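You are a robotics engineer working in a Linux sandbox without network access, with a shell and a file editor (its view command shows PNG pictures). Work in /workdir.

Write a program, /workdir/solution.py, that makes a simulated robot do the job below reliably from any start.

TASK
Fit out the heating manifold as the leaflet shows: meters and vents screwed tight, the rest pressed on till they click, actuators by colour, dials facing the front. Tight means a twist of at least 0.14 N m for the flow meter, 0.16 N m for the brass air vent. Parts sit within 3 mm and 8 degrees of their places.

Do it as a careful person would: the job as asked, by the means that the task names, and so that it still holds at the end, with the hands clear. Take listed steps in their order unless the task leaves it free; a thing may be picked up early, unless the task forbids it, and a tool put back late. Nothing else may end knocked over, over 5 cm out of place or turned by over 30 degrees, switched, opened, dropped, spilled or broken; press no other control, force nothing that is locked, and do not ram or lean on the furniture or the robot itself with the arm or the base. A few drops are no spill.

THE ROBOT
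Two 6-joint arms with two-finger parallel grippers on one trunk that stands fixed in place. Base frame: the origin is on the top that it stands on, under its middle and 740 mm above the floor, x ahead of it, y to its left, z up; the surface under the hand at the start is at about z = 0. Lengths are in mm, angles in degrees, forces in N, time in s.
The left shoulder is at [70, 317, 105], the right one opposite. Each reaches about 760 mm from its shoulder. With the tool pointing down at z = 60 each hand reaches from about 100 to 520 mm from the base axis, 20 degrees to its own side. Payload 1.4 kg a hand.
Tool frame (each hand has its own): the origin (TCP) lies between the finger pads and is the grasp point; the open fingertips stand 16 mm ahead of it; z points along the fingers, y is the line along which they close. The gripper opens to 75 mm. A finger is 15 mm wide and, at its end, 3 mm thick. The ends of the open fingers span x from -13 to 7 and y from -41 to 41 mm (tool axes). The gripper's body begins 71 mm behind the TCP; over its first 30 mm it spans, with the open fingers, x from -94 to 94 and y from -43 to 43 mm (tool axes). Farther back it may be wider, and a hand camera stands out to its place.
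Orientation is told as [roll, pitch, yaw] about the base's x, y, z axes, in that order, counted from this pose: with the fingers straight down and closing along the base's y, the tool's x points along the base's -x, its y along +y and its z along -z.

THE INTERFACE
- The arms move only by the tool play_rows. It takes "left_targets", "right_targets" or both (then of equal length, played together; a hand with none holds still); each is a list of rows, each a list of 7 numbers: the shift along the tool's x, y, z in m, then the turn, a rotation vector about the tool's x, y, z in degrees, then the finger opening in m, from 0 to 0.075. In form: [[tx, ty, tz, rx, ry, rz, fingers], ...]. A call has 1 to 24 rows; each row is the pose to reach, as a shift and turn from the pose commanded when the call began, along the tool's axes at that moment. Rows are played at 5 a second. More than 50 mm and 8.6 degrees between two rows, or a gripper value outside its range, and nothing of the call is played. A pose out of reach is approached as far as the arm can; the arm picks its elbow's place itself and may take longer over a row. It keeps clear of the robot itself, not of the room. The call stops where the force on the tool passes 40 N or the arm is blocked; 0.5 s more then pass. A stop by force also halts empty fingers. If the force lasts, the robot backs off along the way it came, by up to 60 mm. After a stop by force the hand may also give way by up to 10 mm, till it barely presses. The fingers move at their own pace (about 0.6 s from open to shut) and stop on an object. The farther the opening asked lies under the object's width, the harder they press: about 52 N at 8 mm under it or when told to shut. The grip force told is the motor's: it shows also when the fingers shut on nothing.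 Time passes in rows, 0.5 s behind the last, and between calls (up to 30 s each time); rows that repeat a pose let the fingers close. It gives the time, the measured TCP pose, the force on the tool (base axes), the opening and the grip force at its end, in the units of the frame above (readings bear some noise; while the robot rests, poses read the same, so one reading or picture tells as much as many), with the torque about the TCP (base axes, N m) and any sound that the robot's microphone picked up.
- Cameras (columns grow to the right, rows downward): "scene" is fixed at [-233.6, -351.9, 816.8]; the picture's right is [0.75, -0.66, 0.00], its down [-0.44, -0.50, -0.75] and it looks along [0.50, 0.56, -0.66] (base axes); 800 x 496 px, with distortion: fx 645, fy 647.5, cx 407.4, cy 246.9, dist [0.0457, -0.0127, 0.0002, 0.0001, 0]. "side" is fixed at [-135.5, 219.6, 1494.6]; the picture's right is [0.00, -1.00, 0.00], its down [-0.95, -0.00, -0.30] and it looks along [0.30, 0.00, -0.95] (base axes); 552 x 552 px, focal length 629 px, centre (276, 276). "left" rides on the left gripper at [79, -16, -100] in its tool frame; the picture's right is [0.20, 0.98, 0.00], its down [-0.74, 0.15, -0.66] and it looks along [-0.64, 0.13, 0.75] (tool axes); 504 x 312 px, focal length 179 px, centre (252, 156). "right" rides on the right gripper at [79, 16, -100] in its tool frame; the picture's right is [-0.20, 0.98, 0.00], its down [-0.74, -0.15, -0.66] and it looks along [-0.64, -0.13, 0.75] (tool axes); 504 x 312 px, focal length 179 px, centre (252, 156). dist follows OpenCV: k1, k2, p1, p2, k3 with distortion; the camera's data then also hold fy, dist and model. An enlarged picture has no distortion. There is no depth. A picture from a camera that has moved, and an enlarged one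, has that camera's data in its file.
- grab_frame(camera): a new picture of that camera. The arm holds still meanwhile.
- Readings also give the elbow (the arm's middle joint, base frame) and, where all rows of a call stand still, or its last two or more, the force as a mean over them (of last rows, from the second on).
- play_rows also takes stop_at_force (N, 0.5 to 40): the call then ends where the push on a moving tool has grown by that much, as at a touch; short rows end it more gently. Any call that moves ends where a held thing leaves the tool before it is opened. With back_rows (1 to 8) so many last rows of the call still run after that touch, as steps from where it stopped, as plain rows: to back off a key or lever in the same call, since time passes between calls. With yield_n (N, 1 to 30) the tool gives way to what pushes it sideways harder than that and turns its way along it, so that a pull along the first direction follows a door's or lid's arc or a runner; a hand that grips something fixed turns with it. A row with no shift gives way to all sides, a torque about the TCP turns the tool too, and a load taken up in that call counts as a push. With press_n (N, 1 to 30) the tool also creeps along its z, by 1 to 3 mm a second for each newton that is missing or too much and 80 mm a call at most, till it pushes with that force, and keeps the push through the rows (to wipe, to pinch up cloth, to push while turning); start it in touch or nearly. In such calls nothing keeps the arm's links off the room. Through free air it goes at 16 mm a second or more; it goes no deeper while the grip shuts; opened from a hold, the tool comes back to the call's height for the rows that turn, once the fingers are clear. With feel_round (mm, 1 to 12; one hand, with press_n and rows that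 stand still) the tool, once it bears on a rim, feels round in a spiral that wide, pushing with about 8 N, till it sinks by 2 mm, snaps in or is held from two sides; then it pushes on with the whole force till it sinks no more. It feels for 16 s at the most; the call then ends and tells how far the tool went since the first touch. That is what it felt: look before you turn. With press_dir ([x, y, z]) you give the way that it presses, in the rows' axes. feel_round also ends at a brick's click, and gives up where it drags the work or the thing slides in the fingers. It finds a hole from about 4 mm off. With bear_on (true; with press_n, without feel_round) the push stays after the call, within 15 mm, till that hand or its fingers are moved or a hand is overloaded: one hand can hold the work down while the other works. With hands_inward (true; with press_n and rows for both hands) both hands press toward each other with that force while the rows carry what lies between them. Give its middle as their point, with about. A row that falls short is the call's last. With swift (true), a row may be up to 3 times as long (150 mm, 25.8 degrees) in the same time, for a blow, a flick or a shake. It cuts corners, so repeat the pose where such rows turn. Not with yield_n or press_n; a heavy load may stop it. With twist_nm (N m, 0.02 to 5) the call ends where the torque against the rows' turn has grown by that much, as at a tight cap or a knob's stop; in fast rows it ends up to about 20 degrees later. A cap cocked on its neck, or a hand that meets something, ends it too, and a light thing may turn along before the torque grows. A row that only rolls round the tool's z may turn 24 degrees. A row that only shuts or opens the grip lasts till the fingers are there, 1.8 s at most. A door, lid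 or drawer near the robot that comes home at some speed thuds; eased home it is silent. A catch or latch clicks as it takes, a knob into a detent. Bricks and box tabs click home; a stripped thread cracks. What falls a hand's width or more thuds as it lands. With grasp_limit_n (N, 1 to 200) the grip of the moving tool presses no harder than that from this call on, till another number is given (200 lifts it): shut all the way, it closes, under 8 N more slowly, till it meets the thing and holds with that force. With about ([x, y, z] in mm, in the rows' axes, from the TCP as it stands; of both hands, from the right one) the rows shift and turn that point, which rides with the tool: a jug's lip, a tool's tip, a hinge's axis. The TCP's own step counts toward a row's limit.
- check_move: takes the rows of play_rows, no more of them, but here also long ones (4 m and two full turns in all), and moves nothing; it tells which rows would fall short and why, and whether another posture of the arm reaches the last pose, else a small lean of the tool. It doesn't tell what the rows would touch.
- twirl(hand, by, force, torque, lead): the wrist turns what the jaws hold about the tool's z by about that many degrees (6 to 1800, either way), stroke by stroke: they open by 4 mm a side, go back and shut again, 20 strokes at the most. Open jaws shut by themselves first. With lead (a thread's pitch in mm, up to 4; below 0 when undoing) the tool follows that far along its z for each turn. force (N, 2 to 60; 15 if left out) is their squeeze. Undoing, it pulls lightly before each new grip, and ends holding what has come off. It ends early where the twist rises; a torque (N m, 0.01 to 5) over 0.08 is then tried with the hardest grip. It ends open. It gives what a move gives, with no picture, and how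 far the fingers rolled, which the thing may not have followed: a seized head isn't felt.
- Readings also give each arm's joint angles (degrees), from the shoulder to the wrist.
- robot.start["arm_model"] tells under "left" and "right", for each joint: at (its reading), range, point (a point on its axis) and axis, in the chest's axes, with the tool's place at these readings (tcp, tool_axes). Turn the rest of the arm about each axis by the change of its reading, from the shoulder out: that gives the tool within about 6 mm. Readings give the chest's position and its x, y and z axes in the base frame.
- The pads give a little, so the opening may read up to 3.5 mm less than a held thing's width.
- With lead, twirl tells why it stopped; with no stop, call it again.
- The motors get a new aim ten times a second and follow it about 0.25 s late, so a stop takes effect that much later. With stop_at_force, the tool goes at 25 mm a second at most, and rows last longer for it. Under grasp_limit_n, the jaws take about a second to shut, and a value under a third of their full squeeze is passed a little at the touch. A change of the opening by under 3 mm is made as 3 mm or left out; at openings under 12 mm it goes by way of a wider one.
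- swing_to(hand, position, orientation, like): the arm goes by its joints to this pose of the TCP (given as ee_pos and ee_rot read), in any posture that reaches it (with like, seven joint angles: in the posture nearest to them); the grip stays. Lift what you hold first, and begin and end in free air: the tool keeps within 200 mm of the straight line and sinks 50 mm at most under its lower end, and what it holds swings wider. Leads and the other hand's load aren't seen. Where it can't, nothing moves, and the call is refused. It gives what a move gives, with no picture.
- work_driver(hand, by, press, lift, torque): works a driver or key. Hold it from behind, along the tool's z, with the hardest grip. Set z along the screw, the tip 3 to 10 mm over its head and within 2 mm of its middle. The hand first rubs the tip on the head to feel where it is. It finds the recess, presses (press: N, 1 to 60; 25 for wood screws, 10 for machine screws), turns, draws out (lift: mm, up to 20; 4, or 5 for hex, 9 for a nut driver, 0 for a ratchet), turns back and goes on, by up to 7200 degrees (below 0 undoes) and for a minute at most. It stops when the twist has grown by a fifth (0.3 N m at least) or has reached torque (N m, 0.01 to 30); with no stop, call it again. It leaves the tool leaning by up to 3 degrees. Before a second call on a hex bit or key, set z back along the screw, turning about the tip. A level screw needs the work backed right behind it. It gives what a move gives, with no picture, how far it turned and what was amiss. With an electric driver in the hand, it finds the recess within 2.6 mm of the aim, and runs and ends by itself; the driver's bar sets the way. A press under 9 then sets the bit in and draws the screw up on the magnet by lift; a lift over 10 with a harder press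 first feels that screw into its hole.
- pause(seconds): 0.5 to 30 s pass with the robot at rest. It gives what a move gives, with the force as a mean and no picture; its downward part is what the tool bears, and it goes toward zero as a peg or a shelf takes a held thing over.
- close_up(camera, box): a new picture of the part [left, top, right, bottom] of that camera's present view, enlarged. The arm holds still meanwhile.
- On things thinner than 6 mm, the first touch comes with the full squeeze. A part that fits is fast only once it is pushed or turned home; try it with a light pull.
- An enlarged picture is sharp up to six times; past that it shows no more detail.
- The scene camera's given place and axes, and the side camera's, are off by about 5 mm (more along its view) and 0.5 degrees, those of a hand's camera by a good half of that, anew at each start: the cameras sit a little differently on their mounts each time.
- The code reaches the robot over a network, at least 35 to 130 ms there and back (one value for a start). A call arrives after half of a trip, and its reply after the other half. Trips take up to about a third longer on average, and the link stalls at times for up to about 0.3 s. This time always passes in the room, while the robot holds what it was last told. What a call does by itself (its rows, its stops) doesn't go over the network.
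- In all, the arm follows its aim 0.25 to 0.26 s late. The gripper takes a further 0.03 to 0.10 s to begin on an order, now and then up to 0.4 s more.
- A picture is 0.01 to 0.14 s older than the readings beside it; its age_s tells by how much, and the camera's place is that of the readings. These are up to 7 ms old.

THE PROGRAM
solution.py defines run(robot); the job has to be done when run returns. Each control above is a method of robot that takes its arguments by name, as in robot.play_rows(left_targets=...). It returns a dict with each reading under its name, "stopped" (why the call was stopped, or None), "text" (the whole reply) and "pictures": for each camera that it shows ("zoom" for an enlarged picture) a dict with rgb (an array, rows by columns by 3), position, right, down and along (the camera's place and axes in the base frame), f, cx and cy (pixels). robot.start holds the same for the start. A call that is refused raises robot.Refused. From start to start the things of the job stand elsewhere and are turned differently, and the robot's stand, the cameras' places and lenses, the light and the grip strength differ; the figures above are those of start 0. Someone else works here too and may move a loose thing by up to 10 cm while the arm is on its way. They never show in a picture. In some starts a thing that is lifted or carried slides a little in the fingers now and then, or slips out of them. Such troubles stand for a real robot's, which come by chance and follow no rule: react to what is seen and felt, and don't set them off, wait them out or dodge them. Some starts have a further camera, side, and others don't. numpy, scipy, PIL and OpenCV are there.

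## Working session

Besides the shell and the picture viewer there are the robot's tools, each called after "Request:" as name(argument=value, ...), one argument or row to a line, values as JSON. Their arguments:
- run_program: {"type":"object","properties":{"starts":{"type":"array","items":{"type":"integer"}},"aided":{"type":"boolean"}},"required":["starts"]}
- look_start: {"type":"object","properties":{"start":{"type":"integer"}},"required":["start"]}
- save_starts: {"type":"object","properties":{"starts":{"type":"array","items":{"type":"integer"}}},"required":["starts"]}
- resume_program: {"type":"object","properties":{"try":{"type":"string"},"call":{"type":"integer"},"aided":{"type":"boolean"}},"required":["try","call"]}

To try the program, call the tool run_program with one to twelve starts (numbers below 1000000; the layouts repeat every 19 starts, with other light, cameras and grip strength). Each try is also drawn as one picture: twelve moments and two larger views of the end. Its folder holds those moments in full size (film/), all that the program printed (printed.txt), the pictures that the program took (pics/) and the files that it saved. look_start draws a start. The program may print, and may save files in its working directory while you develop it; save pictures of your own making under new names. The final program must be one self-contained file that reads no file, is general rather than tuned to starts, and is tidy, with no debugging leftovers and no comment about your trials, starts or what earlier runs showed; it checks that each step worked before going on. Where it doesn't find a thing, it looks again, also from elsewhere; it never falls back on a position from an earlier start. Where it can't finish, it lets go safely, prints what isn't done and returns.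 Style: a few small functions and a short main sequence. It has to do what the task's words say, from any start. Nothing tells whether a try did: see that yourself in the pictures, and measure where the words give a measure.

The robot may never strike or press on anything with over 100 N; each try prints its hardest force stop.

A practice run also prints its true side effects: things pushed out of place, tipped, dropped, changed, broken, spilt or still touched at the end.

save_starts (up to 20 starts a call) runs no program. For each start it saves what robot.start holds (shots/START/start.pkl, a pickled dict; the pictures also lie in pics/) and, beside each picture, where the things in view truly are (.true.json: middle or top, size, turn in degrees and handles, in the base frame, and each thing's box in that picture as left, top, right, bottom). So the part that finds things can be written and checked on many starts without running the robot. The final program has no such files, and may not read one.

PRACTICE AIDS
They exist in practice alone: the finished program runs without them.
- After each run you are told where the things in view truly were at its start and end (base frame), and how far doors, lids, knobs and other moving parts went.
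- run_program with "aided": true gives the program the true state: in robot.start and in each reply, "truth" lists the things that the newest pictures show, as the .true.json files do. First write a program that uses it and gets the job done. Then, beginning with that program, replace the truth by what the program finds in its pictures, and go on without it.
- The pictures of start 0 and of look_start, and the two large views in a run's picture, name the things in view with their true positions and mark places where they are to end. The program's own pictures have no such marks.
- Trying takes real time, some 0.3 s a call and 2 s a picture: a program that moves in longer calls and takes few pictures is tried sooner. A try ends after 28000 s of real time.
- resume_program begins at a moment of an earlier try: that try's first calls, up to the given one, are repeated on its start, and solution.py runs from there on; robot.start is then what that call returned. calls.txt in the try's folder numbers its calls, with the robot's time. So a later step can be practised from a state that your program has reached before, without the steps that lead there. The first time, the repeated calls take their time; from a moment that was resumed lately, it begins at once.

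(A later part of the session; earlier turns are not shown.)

View /workdir/tmp/s.png

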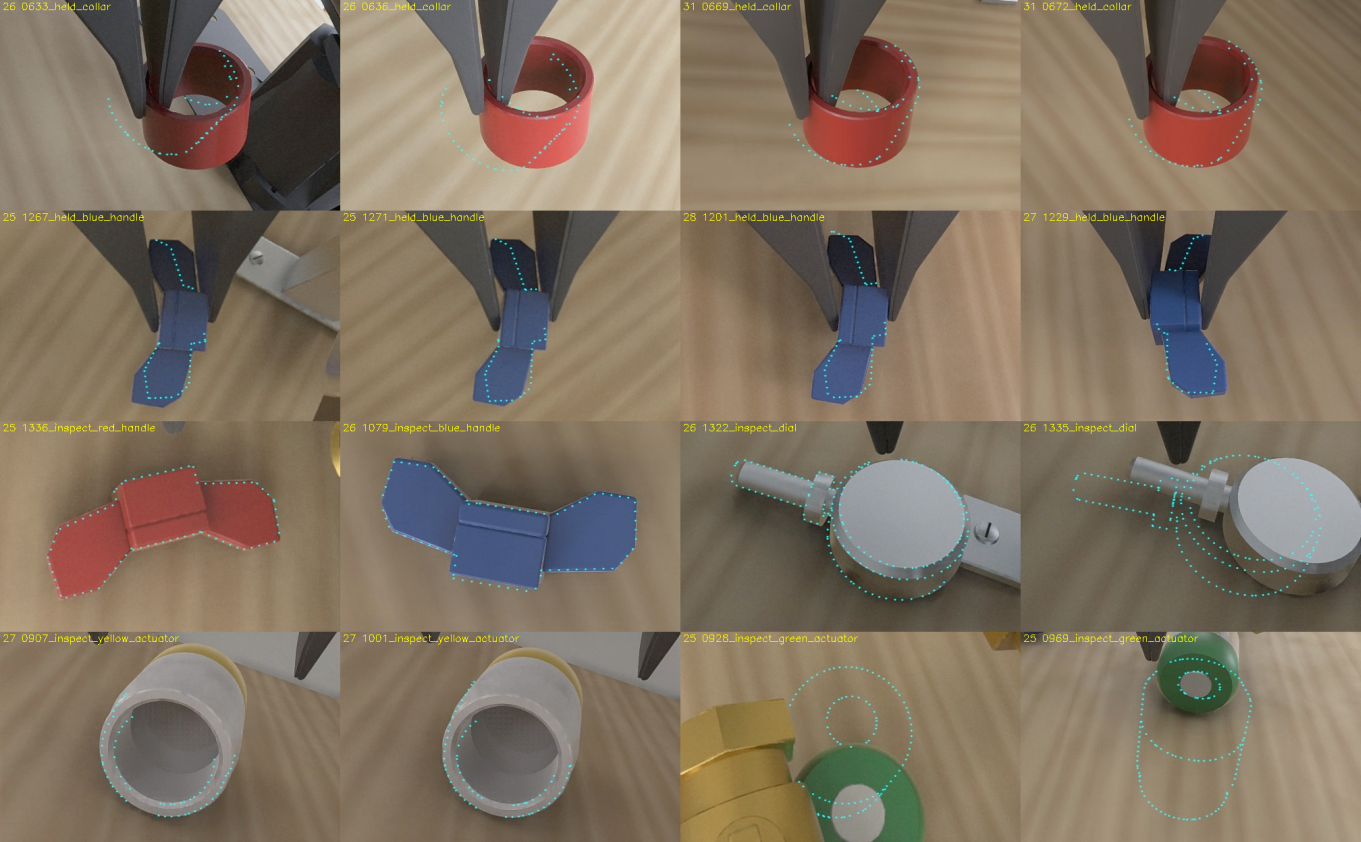

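```bash
cd /workdir; ls; wc -l src/*.py; cat dev/build.py; cat dev/cfg.py; cat dev/x3.py; df -h . | tail -1
```

```text
dev
old
pics
runs
shots
solution.py
src
start0
tmp
   71 src/a_geo.py
  208 src/b_shape.py
  194 src/c_sight.py
  250 src/d_arm.py
  169 src/e_bench.py
  257 src/f_find.py
  163 src/g_plan.py
  475 src/h_work.py
 1787 total
"""src/*.py -> one file"""
import glob,re,sys
out=[]
for f in sorted(glob.glob('/workdir/src/?_*.py')):
    L=[l for l in open(f).read().split('\n') if not l.endswith('# DBG') and not re.match(r'from [a-h]_\w+ import \*',l)]
    out.append('\n'.join(L).strip('\n'))
open(sys.argv[1] if len(sys.argv)>1 else '/workdir/solution.py','w').write('\n\n\n'.join(out)+'\n')
steps=range(18);halt=True
"""whole job, or part of it; dev/cfg.py tells what"""
import sys,pickle,time,glob,os,traceback
sys.path[:0]=['/workdir/src','/workdir/dev']
from h_work import *
import h_work,dbg
from dbg import Spy
def run(robot):
    cfg={};exec(open('/workdir/dev/cfg.py').read(),cfg)
    t0=time.process_time();todo=cfg.get('steps',range(18))
    if robot.start['time']>0:
        f=next(f for f in cfg['states'] if abs(pickle.load(open(f,'rb')).time-robot.start['time'])<0.35)
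        import fix;b=fix.update(pickle.load(open(f,"rb")));b.robot=Spy(robot,int(os.path.basename(f)[:4]))
        for a in b.arms: a.robot=b.robot
        todo=[k for k in todo if k>=b.step]
    else:
        b=Bench(Spy(robot));b.step=0;survey(b);keep('survey',b,True);todo=cfg.get('only',todo)
    S=seats(b);out=[]
    if 'exp' in cfg:
        cfg.update({k:v for k,v in globals().items() if k not in cfg});cfg['exp'](b,S);keep('end',b);return
    for k in todo:
        b.step=k;c=STATE['calls']
        ok=install(b,*S[k]);out.append(f"{k}{'' if ok else ' FAILED'}")
        if not ok and cfg.get('halt',True): break
    b.step+=1;keep('end',b)
    clear_hands(b)
    L=open('log.txt').read().split('\n')
    print('steps',len(out),[o for o in out if 'F' in o],'calls',STATE['calls'],'cpu',round(time.process_time()-t0),[l.replace('!! SETBACK ','').strip()[:50] for l in L if 'SETBACK' in l][:14])
/dev/vda        252G  9.0G   73G  12% /
```

```bash
cd /workdir; cat src/a_geo.py src/b_shape.py
```

```text
"""Fits out the heating manifold: flow meters, collars, vents, actuators, handles and dials.

Lengths are in mm and angles in degrees. A pose is a 4 x 4 matrix in the base frame. Every part has
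its origin at its foot and its z along the way it is put on.
"""
import re
from contextlib import suppress
from functools import cache, partial
from itertools import permutations, product

import cv2
import numpy as np
from numpy.linalg import inv, norm
from scipy.optimize import least_squares
from scipy.spatial import ConvexHull
from scipy.spatial.transform import Rotation
from dbg import log, snap, keep, STATE  # DBG

# ---------------------------------------------------------------- geometry

UP = np.array([0, 0, 1.0])


def pose(turn=np.eye(3), at=(0, 0, 0)):
    T = np.zeros(np.broadcast_shapes(np.shape(turn)[:-2], np.shape(at)[:-1]) + (4, 4))
    T[..., :3, :3], T[..., :3, 3], T[..., 3, 3] = turn, at, 1
    return T


def shift(x=0.0, y=0.0, z=0.0):
    return pose(at=np.stack(np.broadcast_arrays(x, y, z), -1))


def rotation(axis, angle):
    T, i, j = np.tile(np.eye(4), np.shape(angle) + (1, 1)), (axis + 1) % 3, (axis + 2) % 3
    c, s = np.cos(np.radians(angle)), np.sin(np.radians(angle))
    T[..., i, i], T[..., i, j], T[..., j, i], T[..., j, j] = c, -s, s, c
    return T


rx, ry, rz = (partial(rotation, axis) for axis in range(3))


def from_twist(twist):
    return pose(Rotation.from_rotvec(twist[3:], degrees=True).as_matrix(), twist[:3])


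def to_twist(T):
    return np.r_[T[:3, 3], Rotation.from_matrix(T[:3, :3]).as_rotvec(degrees=True)]


def apply(T, points):
    turned = np.asarray(points, float) @ np.swapaxes(T[..., :3, :3], -1, -2)
    return turned + (T[..., None, :3, 3] if np.ndim(points) > 1 else T[..., :3, 3])


def unit(v):
    return v / np.maximum(norm(v, axis=-1, keepdims=True), 1e-9)


def heading(v):
    return np.degrees(np.arctan2(v[1], v[0]))


def angle_between(a, b):
    return np.degrees(np.arccos(np.clip(unit(a) @ unit(b), -1, 1)))


def grid(*axes):
    """Every combination of some values, as one array for each axis."""
    return np.array(list(product(*axes)), float).T
from a_geo import *
# ---------------------------------------------------------------- shapes

PAINTS = dict(
    brass=(148, 122, 52), steel=(135, 135, 135), mirror=(145, 145, 145), white=(165, 158, 152), glass=(185, 170, 180),
    shade=(85, 80, 75), dark=(60, 57, 55), black=(20, 18, 15), red=(115, 44, 38), hollow=(50, 23, 18), blue=(48, 64, 104),
    green=(62, 120, 75), yellow=(184, 150, 50), purple=(105, 74, 142), orange=(188, 102, 53), finger=(55, 55, 55),
    table=(135, 115, 88), wood=(112, 84, 55))
ZONES = ("green", "yellow", "purple", "orange")


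class Body:
    """Some points, with the box and the ball round them."""

    def __init__(self, points):
        self.points = np.asarray(points, float)
        self.middle, self.half = (self.points.min(0) + self.points.max(0)) / 2, np.ptp(self.points, axis=0) / 2
        self.radius = norm(self.points - self.middle, axis=1).max()


class Solid(Body):
    """The convex hull of some points, in one paint."""

    def __init__(self, paint, points):
        super().__init__(points)
        self.paint, hull = paint, ConvexHull(self.points)
        self.planes = hull.equations[np.unique(hull.equations.round(4), axis=0, return_index=True)[1]]
        face, side = np.nonzero(hull.neighbors > np.arange(len(hull.neighbors))[:, None])
        faces = hull.equations[face], hull.equations[hull.neighbors[face, side]]
        bent = (faces[0][:, :3] * faces[1][:, :3]).sum(1) < 0.99999
        self.edge_faces = [f[bent] for f in faces]
        self.edge_ends = [hull.simplices[face, (side + k) % 3][bent] for k in (1, 2)]


class Thing(Body):
    """Some solids at a pose."""

    def __init__(self, solids, T=None):
        super().__init__(np.vstack([s.points for s in solids]))
        self.solids, self.T = solids, T

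    def centre(self):
        return apply(self.T, self.middle)

    def corners(self):
        return apply(self.T, self.points)


def clearance(things, balls, most=15.0):
    """How far each set of balls (x, y, z, radius) keeps from the things, up to `most`."""
    centres, radii = balls[..., :3].astype(np.float32), balls[..., 3].astype(np.float32)
    low, high = (centres - radii[..., None]).min(1) - most, (centres + radii[..., None]).max(1) + most
    gaps = np.full(len(balls), float(most))
    for thing in things:
        corners, back = thing.corners(), inv(thing.T).astype(np.float32)
        near = np.nonzero(((high > corners.min(0)) & (low < corners.max(0))).all(1))[0]
        local = centres[near] @ back[:3, :3].T + back[:3, 3]
        owner, k = np.nonzero(within(thing, local, radii[near] + most))
        owner, local, radius = near[owner], local[owner, k], radii[near[owner], k]
        for solid in thing.solids if len(k) else ():
            k = within(solid, local, radius + most)
            np.minimum.at(gaps, owner[k], (local[k] @ solid.planes[:, :3].T + solid.planes[:, 3]).max(1) - radius[k])
    return gaps


def within(body, points, margin):
    """Which points lie near the box round a solid or a thing."""
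    return np.logical_and.reduce([abs(points[..., k] - body.middle[k]) < margin + body.half[k] for k in range(3)])


def balls_at(T, balls):
    points = apply(T, balls[:, :3])
    return np.concatenate([points, np.broadcast_to(balls[:, 3:], points[..., :1].shape)], -1)


def filling(solids):
    """Balls that fill some solids."""
    balls = []
    for solid in solids:
        radius = solid.half.min()
        if radius > 2:
            points = solid.points[::4 if len(solid.points) > 30 else 1]
            balls.append(np.insert(solid.middle + (points - solid.middle) * (1 - radius / solid.half), 3, radius, axis=1))
    return np.unique(np.vstack(balls).round(1), axis=0)


def block(x, y, z, T=np.eye(4)):
    return Thing([Solid("table", box(x, y, z))], T)


def box(x, y, z):
    return np.array(list(product(x, y, z)), float)


def lathe(profile, at=np.eye(4), sides=32):
    """The points of a profile of (radius, height) turned about z."""
    a = np.arange(sides) * 2 * np.pi / sides
    return apply(at, np.vstack([np.c_[r * np.cos(a), r * np.sin(a), np.full(sides, z)] for r, z in profile]))


def ring(paint, profile, count=14):
    """A hollow turned shape as so many sectors."""
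    points = np.insert(profile, 1, 0, axis=1)
    return [(paint, apply(rz(360 / count * np.array([k, k + 0.5, k + 1])), points).reshape(-1, 3)) for k in range(count)]


def disc(radius, z, at=np.eye(4)):
    return lathe([(radius, z - 0.02), (radius, z + 0.02)], at)


BARS = (shift(), shift(89.7, 0, 40.2))
PORTS = (75, 25, -25, -75)
VENT_Y, DIAL_Y, VALVE_Y = -141, 136.8, 196.7


def bar_solids(rear):
    bar, along = BARS[rear], BARS[rear] @ shift(z=64.3) @ rx(-90) @ rz(30)
    solids = [Solid("steel", apply(bar, np.r_[box((-19.1, 19.1), (-157, 157), (48, 80.2)),
                                              box((-16, 16), (-157, 157), (45, 83.2))]))]
    holes = [(VENT_Y, 11.7, 93.6, 7.6), (DIAL_Y, 7.4, 108.8, 3.4)]
    for y in PORTS:
        if rear:
            solids += [Solid("brass", lathe([(14.5, 88), (14.5, 100), (13.5, 101)], bar @ shift(y=y))),
                       Solid("brass", lathe([(18, 83), (18, 88.6)], bar @ shift(y=y), 6))]
        else:
            holes.append((y, 12.5, 93.5, 9.5))
    for y, radius, top, bore in holes:
        solids += [Solid("brass", lathe([(radius, 83), (radius, top - 0.6), (radius - 0.6, top)], bar @ shift(y=y))),
                   Solid("black", disc(bore, top, bar @ shift(y=y)))]
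    for radius, start, end, sides in ((20.1, 159.7, 172.4, 6), (20.1, 221.3, 232.4, 6), (20.3, -172.5, -161, 6),
                                      (17.6, 183, 210.6, 32), (14.3, 172, 222, 32)):
        solids.append(Solid("brass", lathe([(radius, start), (radius, end)], along, sides)))
    for y in (-108, 108):
        solids += [Solid("steel", apply(bar, box((-16, 16), (y - 8, y + 8), (-bar[2, 3], 46)))),
                   Solid("steel", apply(bar, box((-45, 45), (y - 13, y + 13), (-bar[2, 3], 6 - bar[2, 3]))))]
    solids.append(Solid("steel", apply(bar, box((-10, 10), (-85, 85), (19, 46)))))
    return solids + [Solid("brass", lathe([(7.6, 64), (7.6, 90.7)], bar @ shift(y=VALVE_Y))),
                     Solid("brass", box((-3.2, 3.2), (-3.2, 3.2), (90, 100.7)) + apply(bar, (0, VALVE_Y, 0))),
                     Solid("blue" if rear else "red", apply(bar, box((-19.15, -19), (109, 153), (57, 73.3))))]


def label_solids(colours):
    return [Solid(colour, apply(BARS[1], box((-19.15, -19), (y - 20.2, y + 20.2), (54.2, 76.1))))
            for y, colour in zip(PORTS, colours)]


def part_solids(kind, colour=None):
    if kind == "meter":
        shapes = [("brass", lathe([(9.3, 0), (9.3, 10)])), ("brass", lathe([(12.5, 10), (12.5, 11.5)])),
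                  ("brass", lathe([(12, 11), (12, 20.8)])), ("dark", lathe([(11.1, 20.8), (11.1, 34.5)])),
                  ("glass", lathe([(9.7, 34.5), (9.7, 67.3), (7.7, 70)]))]
    elif kind == "vent":
        shapes = [("brass", lathe([(7.5, 0), (7.5, 9)])), ("brass", lathe([(10.7, 9), (10.7, 17)])),
                  ("brass", lathe([(11.3, 16.3), (15.3, 19.3), (15.3, 46)])),
                  ("brass", lathe([(17, 45.4), (17, 51), (15, 55.5)])),
                  ("dark", lathe([(4.1, 55.5), (4.1, 64), (3.1, 65)]))]
    elif kind == "collar":
        shapes = [("red", lathe([(15.9, 0), (16.5, 0.6), (16.5, 21.4), (15.9, 22)])),
                  ("hollow", disc(13.3, 0)), ("hollow", disc(13.3, 22))]
    elif kind == "collar in the air":
        shapes = [*ring("red", [(13.7, 0), (15.9, 0), (16.5, 0.6), (16.5, 21.4), (15.9, 22), (13.7, 22)]),
                  *ring("hollow", [(13.4, 0.4), (13.8, 0.4), (13.8, 21.6), (13.4, 21.6)])]
    elif kind == "actuator":
        shapes = [("white", lathe([(19.3, 0), (19.6, 10)])), ("white", lathe([(20, 9), (21, 10), (21, 33.7)])),
                  (colour, lathe([(21, 33.7), (21, 46.3), (17.7, 51.5)])),
                  ("white", lathe([(8.1, 51.5), (8.1, 52)])), ("shade", disc(15.3, 0))]
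    elif kind == "handle":
        wing = np.array([(x, y, z) for x, z in ((9, 4), (9, 15.1), (26.4, 7.3), (30, 13), (28.5, 23), (20, 23))
                         for y in (-3.4, 3.4)])
        shapes = [(colour, box((-9, 9), (-9, 9), (0, 16))), (colour, wing), (colour, wing * (-1, 1, 1))]
    else:
        back = shift(z=51) @ ry(90)
        shapes = [("mirror", points) for points in (
            lathe([(20, -7.3), (20, 4.5)], back), disc(20, 4.5, back), disc(18, 7, back),
            lathe([(2.9, 0), (3.9, 1.5), (3.9, 24.3)]), lathe([(7.2, 24.3), (7.2, 29)]), lathe([(3.5, 29), (3.5, 32)]))]
    return [Solid(*shape) for shape in shapes]


LEAFLET = [Solid("white", apply(ry(29), box((0, 1), (-210, 210), (0, 297)))),
           Solid("steel", [(x, y, z) for x, z in ((4, 0), (240, 0), (140, 245)) for y in (-195, 195)])]
RACK = [Solid("wood", box((-94, 94), (-100, 100), (0, 28)))]
RACK_HOLES = dict(meter=[(-64, 66), (-64, 0), (-64, -66), (0, 66)], vent=[(0, 0), (0, -66)])


def gripper_solids(opening):
    solids = [Solid("finger", box((-96, 4), (-48, 48), (-80, -50)))]
    for side in (-1, 1):
        blade = [(x, side * (opening / 2 + t), z) for x, z, thick in
                 ((7, 16, 3), (-8, 16, 3), (8, -48, 27), (-50, -30, 20), (-50, -48, 27)) for t in (0, thick)]
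        solids += [Solid("finger", blade),
                   Solid("finger", box((-96, 8), (side * opening / 2, side * (opening / 2 + 27)), (-60, -36)))]
    return solids


FINGER = ((14.5, -5, 3), (10, -9, 5), (5, -13, 7), (0, -17, 9), (-6, -23, 11), (-13, -32, 14), (-22, -46, 18),
          (-33, -72, 22), (-44, -92, 27), (-58, -92, 27))
HAND = np.array([(x, y, -76, 16) for x in (-84, -58, -32, -7) for y in (-36, -12, 12, 36)]
                + [(-44, 0, z, 33) for z in (-95, -120, -145, -170)] + [(x, 0, -100, 14) for x in (0, 18, 36, 54)], float)


def finger_balls(opening):
    """Balls that fill the fingers; FINGER lists height, rear edge and thickness."""
    balls = []
    for (z, rear, thick), side in product(FINGER, (-1, 1)):
        r = thick / 2
        for x in np.linspace(7 - r, min(rear + r, 7 - r), int((7 - rear) / (r + 1)) + 1):
            balls.append((x, side * (opening / 2 + r), z, r))
    return np.array(balls)
```

```bash
cd /workdir; cat src/c_sight.py src/d_arm.py
```

```text
from b_shape import *
# ---------------------------------------------------------------- fitting shapes to pictures


class View:
    """A picture with its camera's pose."""

    def __init__(self, picture, T):
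        self.rgb, self.T, self.f = picture["rgb"], T, picture["f"]
        self.centre, self.gripper = np.array([picture["cx"], picture["cy"]]), []
        if picture.get("dist") is not None:
            lens, plain = (np.array([[self.f, 0, picture["cx"]], [0, fy, picture["cy"]], [0, 0, 1]])
                           for fy in (picture.get("fy", self.f), self.f))
            self.rgb = cv2.undistort(self.rgb, lens, np.array(picture["dist"], float), None, plain)
        self.size = np.array(self.rgb.shape[1::-1])
        self.smooth, self.toned = cv2.GaussianBlur(self.rgb.astype(np.float32), (0, 0), 0.8), {}

    def tones(self, blur):
        if blur not in self.toned:
            self.toned[blur] = tone(cv2.GaussianBlur(self.smooth, (0, 0), blur / 1.5))
        return self.toned[blur]

    def pixels(self, in_camera):
        return in_camera[..., :2] / np.maximum(in_camera[..., 2:], 1e-3) * self.f + self.centre

    def project(self, points):
        return self.pixels(apply(inv(self.T), points))

    def shows(self, pixels, border=3):
        return ((pixels > border) & (pixels < self.size - border)).all(-1)

    def unhidden(self, things):
        """A picture that is 1 but for 0 where the things or the gripper are."""
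        mask = np.ones(self.rgb.shape[:2], np.float32)
        for thing in (*things, *self.gripper):
            for points in (apply(inv(self.T) @ thing.T, solid.points) for solid in thing.solids):
                points[:, 2] = np.maximum(points[:, 2], 5)
                cv2.fillConvexPoly(mask, cv2.convexHull(self.pixels(points).astype(np.int32)), 0)
        return cv2.erode(mask, np.ones((5, 5)))

    def worth(self, points, things):
        """How well a sheet of points is seen: 1 from straight above at 250 mm."""
        in_camera = apply(inv(self.T), points)
        pixels, distance = self.pixels(in_camera), norm(in_camera, axis=-1)
        seen = sample(self.unhidden(things), pixels) * self.shows(pixels) * (in_camera[..., 2] > 20)
        return seen * steepness(self.T[2, 3] - points[..., 2], distance)


def steepness(height, distance):
    return np.minimum(250 / distance, 1.2) ** 2 * (np.maximum(height, 0) / distance) ** 3


def camera_pose(picture):
    return pose(np.array([picture["right"], picture["down"], picture["along"]]).T, picture["position"])


def sample(image, pixels):
    pixels = (pixels - 0.5).astype(np.float32)
    return cv2.remap(image, pixels[..., 0], pixels[..., 1], cv2.INTER_LINEAR, borderMode=cv2.BORDER_REPLICATE)


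def tone(rgb):
    """Log colour in which brightness counts less than hue."""
    log = np.log(np.asarray(rgb, np.float32) + 6)
    return log - 0.65 * log.mean(-1, keepdims=True)


TONES = {paint: tone(rgb) for paint, rgb in PAINTS.items()}


def passes(body, eye, rays):
    gap = body.middle - eye
    along = rays @ gap
    return np.nonzero((gap @ gap - along ** 2 < body.radius ** 2) & (along > -body.radius))[0]


def cast(things, eye, points):
    """The first solid on each ray from the eye through the points (or None), and its distance."""
    first, depth = np.full(len(points), None), np.full(len(points), np.inf)
    directions = unit(points - eye)
    for thing in things:
        start, rays = apply(inv(thing.T), eye), directions @ thing.T[:3, :3]
        near = passes(thing, start, rays)
        for solid in thing.solids if len(near) else ():
            k = near[passes(solid, start, rays[near])]
            if len(k):
                rate = rays[k] @ solid.planes[:, :3].T + 1e-12
                reach = -(solid.planes[:, :3] @ start + solid.planes[:, 3]) / rate
                enter = np.where(rate < 0, reach, 0).max(1)
                hit = (enter < np.where(rate >= 0, reach, np.inf).min(1)) & (enter < depth[k])
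                first[k[hit]], depth[k[hit]] = solid, enter[hit]
    return first, depth


def silhouette(solid, eye, step):
    """Points along a solid's outline, and their outward normals."""
    front, back = (faces @ np.r_[eye, 1] > 0 for faces in solid.edge_faces)
    a, b = (solid.points[ends[front != back]] for ends in solid.edge_ends)
    lengths = norm(np.cross(b - a, unit(a - eye)), axis=1)
    marks = np.arange(step / 2, lengths.sum(), step)
    k = np.searchsorted(np.cumsum(lengths), marks)
    points = b[k] + (a - b)[k] * ((np.cumsum(lengths)[k] - marks) / lengths[k])[:, None]
    normals = unit(np.cross((b - a)[k], points - eye))
    return points, normals * np.sign(((points - solid.middle) * normals).sum(1))[:, None]


def outline(thing, eye, step, others=()):
    """A thing's visible edges, in its own frame: points, normals and the change of tone across them."""
    solids = [s for s in thing.solids if s.paint != "steel"]
    pieces = [silhouette(s, apply(inv(thing.T), eye), step) for s in solids]
    points, normals = (np.vstack(column) for column in zip(*pieces))
    owner = np.repeat(solids, [len(p) for p, _ in pieces])
    scene = [thing, *others]
    inner, _ = cast(scene, eye, apply(thing.T, points - 0.15 * normals))
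    outer, depth = cast(scene, eye, apply(thing.T, points + 0.7 * normals))
    _, cover = cast(others, eye, apply(thing.T, points + 2 * normals))
    contrast = np.array([TONES[a.paint] - TONES[b.paint if b else "table"] for a, b in zip(owner, outer)])
    mirrors = np.array([solid.paint == "mirror" for solid in owner])
    keep = (inner == owner) & (contrast.any(1) | mirrors) & (cover > norm(apply(thing.T, points) - eye, axis=1) + 3)
    return points[keep], normals[keep], (unit(contrast) * np.where(mirrors, 0.4, 1)[:, None])[keep]


def along_contrast(change, contrast):
    """How much of a change of tone is the expected one; as far as that is unsure, any change counts."""
    return (change * contrast).sum(-1) + (1 - norm(contrast, axis=-1)) * norm(change, axis=-1)


def edge_offsets(view, pixels, across, contrast, reach):
    """How far along `across` the picture's edge lies from each pixel, and how strong it is."""
    steps = np.arange(-reach - 1.5, reach + 1.6, 0.5)
    line = pixels[:, None] + across[:, None] * steps[:, None]
    profile = sum(sample(view.smooth, line + across[:, None, ::-1] * (k, -k)) for k in (-1.5, 0, 1.5)) / 3
    a, b, steps = profile[:, :-4], profile[:, 4:], steps[2:-2]
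    change = (a - b) / ((a + b) / 2 + 12 + 0.15 * (a + b).mean(-1, keepdims=True))
    strength = along_contrast(change - 0.65 * change.mean(-1, keepdims=True), contrast[:, None])
    peak = (strength * np.exp(-0.5 * (steps / reach) ** 2))[:, 1:-1].argmax(1) + 1
    before, best, after = (strength[np.arange(len(peak)), peak + k] for k in (-1, 0, 1))
    fine = 0.5 * (before - after) / np.minimum(before - 2 * best + after, -1e-6)
    return steps[peak] + 0.5 * np.clip(fine, -1, 1), np.maximum(best, 0)


def rate_poses(view, thing, poses, blur, others=(), step=4):
    """How well each of some poses near the thing's own puts its outline on the picture's edges."""
    points, normals, contrast = outline(thing, view.T[:3, 3], step, others)
    if len(points) < 5:
        return np.zeros(len(poses))
    spread = normals * blur / view.f * norm(apply(thing.T, points) - view.T[:3, 3], axis=1, keepdims=True)
    image, scores = view.tones(blur), []
    for batch in np.array_split(inv(view.T) @ poses, len(poses) // 300 + 1):
        inner, outer = (view.pixels((points + k * spread) @ batch[:, :3, :3].transpose(0, 2, 1) + batch[:, None, :3, 3])
                        for k in (-1, 1))
        change = along_contrast(sample(image, inner) - sample(image, outer), contrast)
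        scores.append((np.tanh(change / 0.3) * view.shows(inner)).mean(1))
    return np.concatenate(scores)


def edge_terms(view, T, edges, reach):
    """For the edge points in a view: slope by the pose, offset, trust and tolerance (pixels)."""
    to_camera = inv(view.T) @ T
    seen = view.shows(view.pixels(apply(to_camera, edges[0])))
    if seen.sum() < 5:
        return np.zeros((0, 9))
    points, normals, contrast = (column[seen] for column in edges)
    pixels = view.pixels(apply(to_camera, points))
    across = (view.pixels(apply(to_camera, points + 0.1 * normals)) - pixels) / 0.1
    gain = norm(across, axis=1, keepdims=True)
    reach = max(1.5, reach * np.median(gain))
    offset, strength = edge_offsets(view, pixels, across / gain, contrast, reach)
    slope = np.c_[normals, np.radians(np.cross(points, normals))] * gain
    return np.c_[slope, offset, np.clip(strength / 0.08, 0, 1), np.full(len(offset), max(0.7, reach / 4))]


def refine(views, thing, reaches, spread, others=(), axes=np.eye(4), step=2):
    """Moves a thing's outline onto the edges in the views, seeking ever less far (reaches, mm).

    spread is how far the thing may be off along and about the axes. Gives its pose and the share of
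    its outline that lies on an edge.
    """
    turn = axes[:3, :3].T @ thing.T[:3, :3]
    loose = np.block([[turn, np.radians(turn @ np.cross(np.eye(3), thing.middle).T)], [0 * turn, turn]])
    fitted, prior = Thing(thing.solids, thing.T), loose.T @ np.diag(1.0 / np.square(spread)) @ loose
    for reach in reaches:
        eyes = {tuple(view.T[:3, 3]) for view in views}
        edges = {eye: outline(fitted, np.array(eye), step, others) for eye in eyes}
        terms = np.vstack([edge_terms(view, fitted.T, edges[tuple(view.T[:3, 3])], reach) for view in views])
        if len(terms) < 12:
            return thing.T, 0.0
        slope, (offset, trust, tolerance) = terms[:, :6], terms[:, 6:].T
        back, move = to_twist(inv(fitted.T) @ thing.T), np.zeros(6)
        for power in (0.3, 1, 1, 1, 1, 1):
            weight = 0.1 * trust / tolerance ** 2 / (1 + ((offset - slope @ move) / tolerance) ** 2) ** power
            move = np.linalg.solve(slope.T @ (slope * weight[:, None]) + prior, slope.T @ (weight * offset) + prior @ back)
        fitted.T = fitted.T @ from_twist(move)
    return fitted.T, np.mean((abs(offset - slope @ move) < 1.5) & (trust > 0.6))
from c_sight import *
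# ---------------------------------------------------------------- the arms

DOWN = pose(np.diag([-1.0, 1, -1]))
LOWEST, HIGHEST = np.array([[-148, -88, 2, -88, 2, -118], [173, 118, 175, 88, 178, 118]])
STIFFNESS = np.array([80, 80, 80, 10, 10, 10]) * 1000.0
ERROR_SPREAD = np.array([15, 15, 15, 2, 2, 0.01] + [3] * 6 + [2, 2, 2, 0.3, 0.3, 0.3])
PARKED = np.array([0, -30, 85, 80, 90, 0.0])
WRIST = np.array([(0, 0, 0, 48), (55, 0, -74, 38)], float)
FOREARM = np.array([(x, 0, 55, 42) for x in (0, 50, 100, 150, 200)], float)
POSTS = [Thing([Solid("dark", points)], np.eye(4)) for points in (
    lathe([(57, 0), (57, 57)], sides=12), np.r_[lathe([(47, 0)], sides=12), lathe([(47, 700)], shift(-235), 12)],
    *(lathe([(50, 0), (50, 140)], shift(60, y), 12) for y in (-300, 300)))]
STAND = POSTS + [block((-48, 48), (-116, 116), (0, 55), shift(60, y)) for y in (-300, 300)]


class Setback(Exception):
    """A step did not work out and has to be tried anew."""


def links(side, q):
    """The frames of an arm's links and its tool, seen from its foot; side is 1 right and -1 left."""
    q = np.moveaxis(q, -1, 0)
    frames = [shift(z=105) @ rz(side * q[0])]
    for joint in (shift(20) @ ry(q[1]), shift(z=264) @ ry(q[2] - 90), shift(245, 0, 60) @ ry(q[3] - 90),
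                  shift(z=-74) @ rx(side * (90 - q[4])), rz(-side * q[5]), shift(-44, 0, -166.3) @ DOWN):
        frames.append(frames[-1] @ joint)
    return frames


def solve_joints(side, T):
    """The joint angles that put the tool at T, seen from the arm's foot; NaN where it is too far."""
    x, y, z = np.moveaxis(apply(T, (-44, 0, -166.3)), -1, 0)
    azimuth = np.arctan2(y, x)
    M = rz(-np.degrees(azimuth)) @ T @ DOWN
    pitch, roll, yaw = (np.arctan2(M[..., 0, 2], M[..., 2, 2]), np.arcsin(np.clip(M[..., 1, 2], -1, 1)),
                        np.arctan2(M[..., 1, 0], M[..., 1, 1]))
    out, up = np.hypot(x, y) - 20 + 74 * np.sin(pitch), z - 105 + 74 * np.cos(pitch)
    bend = (out ** 2 + up ** 2 - 264 ** 2 - 252.24 ** 2) / (2 * 264 * 252.24)
    bend = np.arccos(np.where(abs(bend) < 1, bend, np.nan))
    shoulder = np.arctan2(out, up) - np.arctan2(252.24 * np.sin(bend), 264 + 252.24 * np.cos(bend))
    elbow = bend + np.radians(13.76)
    wrist = (pitch - shoulder - elbow) % (2 * np.pi) - np.pi
    return np.degrees(np.stack([side * azimuth, shoulder, elbow, wrist, np.pi / 2 + side * roll, -side * yaw], -1))


def outreach(q):
    """How far the wrist is ahead of the arm's upright axis, where the arm can't be steered by poses."""
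    shoulder, elbow, wrist = np.moveaxis(np.radians(np.cumsum(q[..., 1:4], -1)), -1, 0)
    return 20 + 264 * np.sin(shoulder) + 245 * np.sin(elbow) - 60 * np.cos(elbow) + 74 * np.sin(wrist)


def reserve(q):
    """How far a posture keeps from the joints' limits, the stretched elbow and the aligned wrist."""
    room = np.minimum(q - LOWEST - (0, 0, 22, 0, 8, 0), HIGHEST - q - (0, 0, 0, 0, 8, 0)).min(-1)
    return np.nan_to_num(np.minimum(room, outreach(q) / 4 - 10), nan=-99)


def between(A, B, mm=30, degrees=7):
    """Evenly spaced poses after A up to B."""
    twist = to_twist(inv(A) @ B)
    count = int(np.ceil(max(norm(twist[:3]) / mm, norm(twist[3:]) / degrees, 1)))
    return np.array([A @ from_twist(twist * k / count) for k in range(1, count + 1)])


class Arm:
    """One arm, whose poses are true ones.

    `error` holds how its foot, joints and camera differ from the readings, `local` what a close look
    has added to that, and `lead` how far its joints have to be aimed past their goal.
    """

    def __init__(self, robot, name):
        self.robot, self.name, self.side = robot, name, 1 if name == "right" else -1
        self.foot = shift(60, -300 * self.side)
        self.error, self.local, self.lead = np.zeros(18), np.eye(4), np.zeros(6)
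        self.held = self.hold = self.grasp = self.taken_at = self.way_out = self.clicked = None
        self.opening = 75.0
        self.take(robot.start)
        self.aim = self.q.copy()
        self.lens = robot.start["pictures"][name]
        self.mount = inv(self.as_read(self.q)) @ camera_pose(self.lens)

    def take(self, reply):
        turn = Rotation.from_euler("xyz", reply[self.name + "_ee_rot"], degrees=True).as_matrix()
        fine = solve_joints(self.side, inv(self.foot) @ pose(turn, reply[self.name + "_ee_pos"]) @ DOWN)
        rough = np.delete(reply[self.name + "_joint angles"], 2)
        self.q = fine if abs(fine - rough).max() < 2 else rough
        self.reply, self.width = reply, reply[self.name + "_width"]
        if self.held:
            self.held.T = self.tool() @ self.hold

    def call(self, control, **arguments):
        try:
            reply = getattr(self.robot, control)(**arguments)
        except self.robot.Refused as refusal:
            raise Setback(refusal)
        for sound in re.findall("snap|pop", "".join(re.findall("heard.*", reply["text"]))):
            self.clicked = sound == "snap"
        return reply

    def as_read(self, q):
        return self.foot @ links(self.side, q)[-1]

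    def base(self):
        return self.local @ self.foot @ from_twist(self.error[:6])

    def tool(self, q=None):
        return self.base() @ links(self.side, (self.q if q is None else q) + self.error[6:12])[-1]

    def camera(self, q=None):
        return self.tool(q) @ self.mount @ from_twist(self.error[12:])

    def joints(self, T):
        """The joint readings at a true tool pose."""
        return solve_joints(self.side, inv(self.base()) @ T) - self.error[6:12]

    def reaching(self, T, pivot=(0, 0, 0)):
        """Like joints, but the tool leans outward a little about a point of it where the wrist would pass its limit."""
        q, lean = self.joints(T), 0
        axes = pose(at=apply(T, pivot)) @ rz(self.side * np.nan_to_num(q[..., 0]))
        upright = inv(axes) @ T
        for _ in range(3):
            lean = np.clip(lean + 0.8 * (np.nan_to_num(q[..., 3]) - HIGHEST[3] + 4), 0, 10)
            q = self.joints(axes @ ry(-lean) @ upright)
        return q

    def hand(self, opening):
        return np.r_[finger_balls(opening), HAND, [(*self.mount[:3, 3], 19)]]

    def balls(self, q, opening, load=np.zeros((0, 4))):
        """Balls that fill the forearm, the wrist, the hand and its load in some postures."""
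        frames = [self.base() @ F for F in links(self.side, q + self.error[6:12])]
        return np.concatenate([balls_at(frames[2], FOREARM), balls_at(frames[3], WRIST),
                               balls_at(frames[6], np.r_[self.hand(opening), load])], -2)

    def self_gaps(self, q, opening):
        """How far the hand keeps from the stand and the upper arm, by the readings, in some postures."""
        frames = [self.foot @ F for F in links(self.side, q)]
        hand = self.hand(opening)
        x, y, z = np.moveaxis(apply(inv(frames[1]) @ frames[6], hand[:, :3]), -1, 0)
        from_arm = np.sqrt(x ** 2 + y ** 2 + (z - np.clip(z, 0, 264)) ** 2) - hand[:, 3] - 43
        return np.minimum(from_arm.min(1), clearance(STAND, balls_at(frames[6], hand), 25))

    def hull(self, q):
        """The room that the arm takes in a posture."""
        balls = np.r_[self.balls(q, 75), [(*apply(self.foot, (0, 0, 105)), 50)]]
        corners = balls[:, None, :3] + balls[:, None, 3:] * box((-1, 1), (-1, 1), (-1, 1))
        return Thing([Solid("dark", corners.reshape(-1, 3))], np.eye(4))

    def gripper(self):
        return Thing(gripper_solids(self.width), self.tool())

    def spaced(self, postures, mm=40, degrees=7.5):
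        """These postures, the first one left out, with others between them where they lie far apart."""
        steps = []
        for a, b in zip(postures, postures[1:]):
            poses = self.as_read(np.linspace(a, b, 9))
            moves = np.array([to_twist(T) for T in inv(poses[:-1]) @ poses[1:]])
            count = 8 * max(norm(moves[:, :3], axis=1).max() / mm, norm(moves[:, 3:], axis=1).max() / degrees)
            steps += list(np.linspace(a, b, int(count) + 2)[1:])
        return np.array(steps)

    def play(self, postures, opening=None, **options):
        """Goes through postures with the joints moving evenly; tells whether a stop that was asked for came."""
        if not np.isfinite(postures).all():
            raise Setback("a pose is out of reach")
        self.opening = self.opening if opening is None else opening
        steps = self.spaced([self.aim, *np.clip(postures, LOWEST + 0.5, HIGHEST - 0.5)])
        for batch in np.split(steps, range(24, len(steps), 24)):
            twists = [to_twist(T) for T in inv(self.as_read(self.aim)) @ self.as_read(batch)]
            rows = [[*twist[:3] / 1000, *twist[3:], self.opening / 1000] for twist in twists]
            self.take(self.call("play_rows", **{self.name + "_targets": rows}, **options))
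            self.aim, reply = batch[-1], self.reply
            if reply["stopped"] or "out of reach" in reply["text"]:
                self.rest()
                if "torque grew" in str(reply["stopped"]):
                    return True
                raise Setback(reply["stopped"] or "a pose is out of reach")
        return False

    def rest(self):
        """Makes the commanded pose the one that the arm stands at, if need be after backing off."""
        for _ in range(4):
            try:
                self.take(self.call("swing_to", hand=self.name, position=self.reply[self.name + "_ee_pos"],
                                    orientation=self.reply[self.name + "_ee_rot"]))
                break
            except Setback:
                self.take(self.call("play_rows", **{self.name + "_targets": [[0, 0, -0.012, 0, 0, 0, self.opening / 1000]]}))
        self.aim, self.lead = self.q.copy(), np.zeros(6)

    def point(self):
        """The point in the tool's frame that matters most: the held part's foot, or the fingers' ends."""
        return self.hold[:3, 3] if self.held else np.array([0, 0, 10.0])

    def follow(self, poses, **options):
        return self.play(self.reaching(poses, self.point()) + self.lead, **options)

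    def line(self, T, mm=15, **options):
        """Moves the tool straight to T."""
        return self.follow(between(self.tool(self.aim - self.lead), T, mm), **options)

    def settle(self, T, start, within):
        """Learns the lead with which the tool arrives at T when it comes from start."""
        for gain, slack in ((1, 1), (0.7, 1), (0.6, 1.3), (0.5, 1.8), (0.4, 2.5)):
            self.follow(np.r_[between(self.tool(self.aim - self.lead), start, 6), [start]])
            self.line(T, 3)
            miss = apply(T, self.point()) - apply(self.tool(), self.point())
            log("   miss", miss)  # DBG
            if norm(miss * (1, 1, 0.4)) < within * slack:
                return
            if norm(miss) > 20:
                raise Setback("the hand is held up")
            self.lead = self.lead + gain * (self.reaching(T, self.point()) - self.q)

    def strain(self, force):
        """The lead with which the tool pushes straight down with a force."""
        heights = apply(self.tool(self.q + np.r_[np.eye(6), -np.eye(6)] / 2), self.point())[:, 2]
        return np.degrees(np.degrees(heights[6:] - heights[:6]) * force / STIFFNESS)

    def grip(self, opening, force=200):
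        self.play([self.aim], opening, grasp_limit_n=force)

    def withdraw(self):
        """Takes the hand out of a tight place the way that it came."""
        way_out, self.way_out = self.way_out, None
        if way_out is not None:
            self.line(way_out, 6)

    def view(self, picture):
        view = View(picture, self.camera())
        view.gripper = [self.gripper()]
        return view

    def look(self):
        return self.view(self.call("grab_frame", camera=self.name)["pictures"][self.name])

    def zoom(self, points, margin=10):
        """An enlarged view of those of the points that are in sight."""
        whole = self.view(self.lens)
        pixels = whole.project(points)
        pixels = pixels[whole.shows(pixels)]
        if not len(pixels):
            return self.look()
        low, high = pixels.min(0) - margin, pixels.max(0) + margin
        size = whole.size * np.clip(((high - low) / whole.size).max(), 1 / 6, 1)
        corner = np.clip((low + high - size) / 2, 0, whole.size - size)
        box = [int(v) for v in (*corner, *(corner + size))]
        return self.view(self.call("close_up", camera=self.name, box=box)["pictures"]["zoom"])
```

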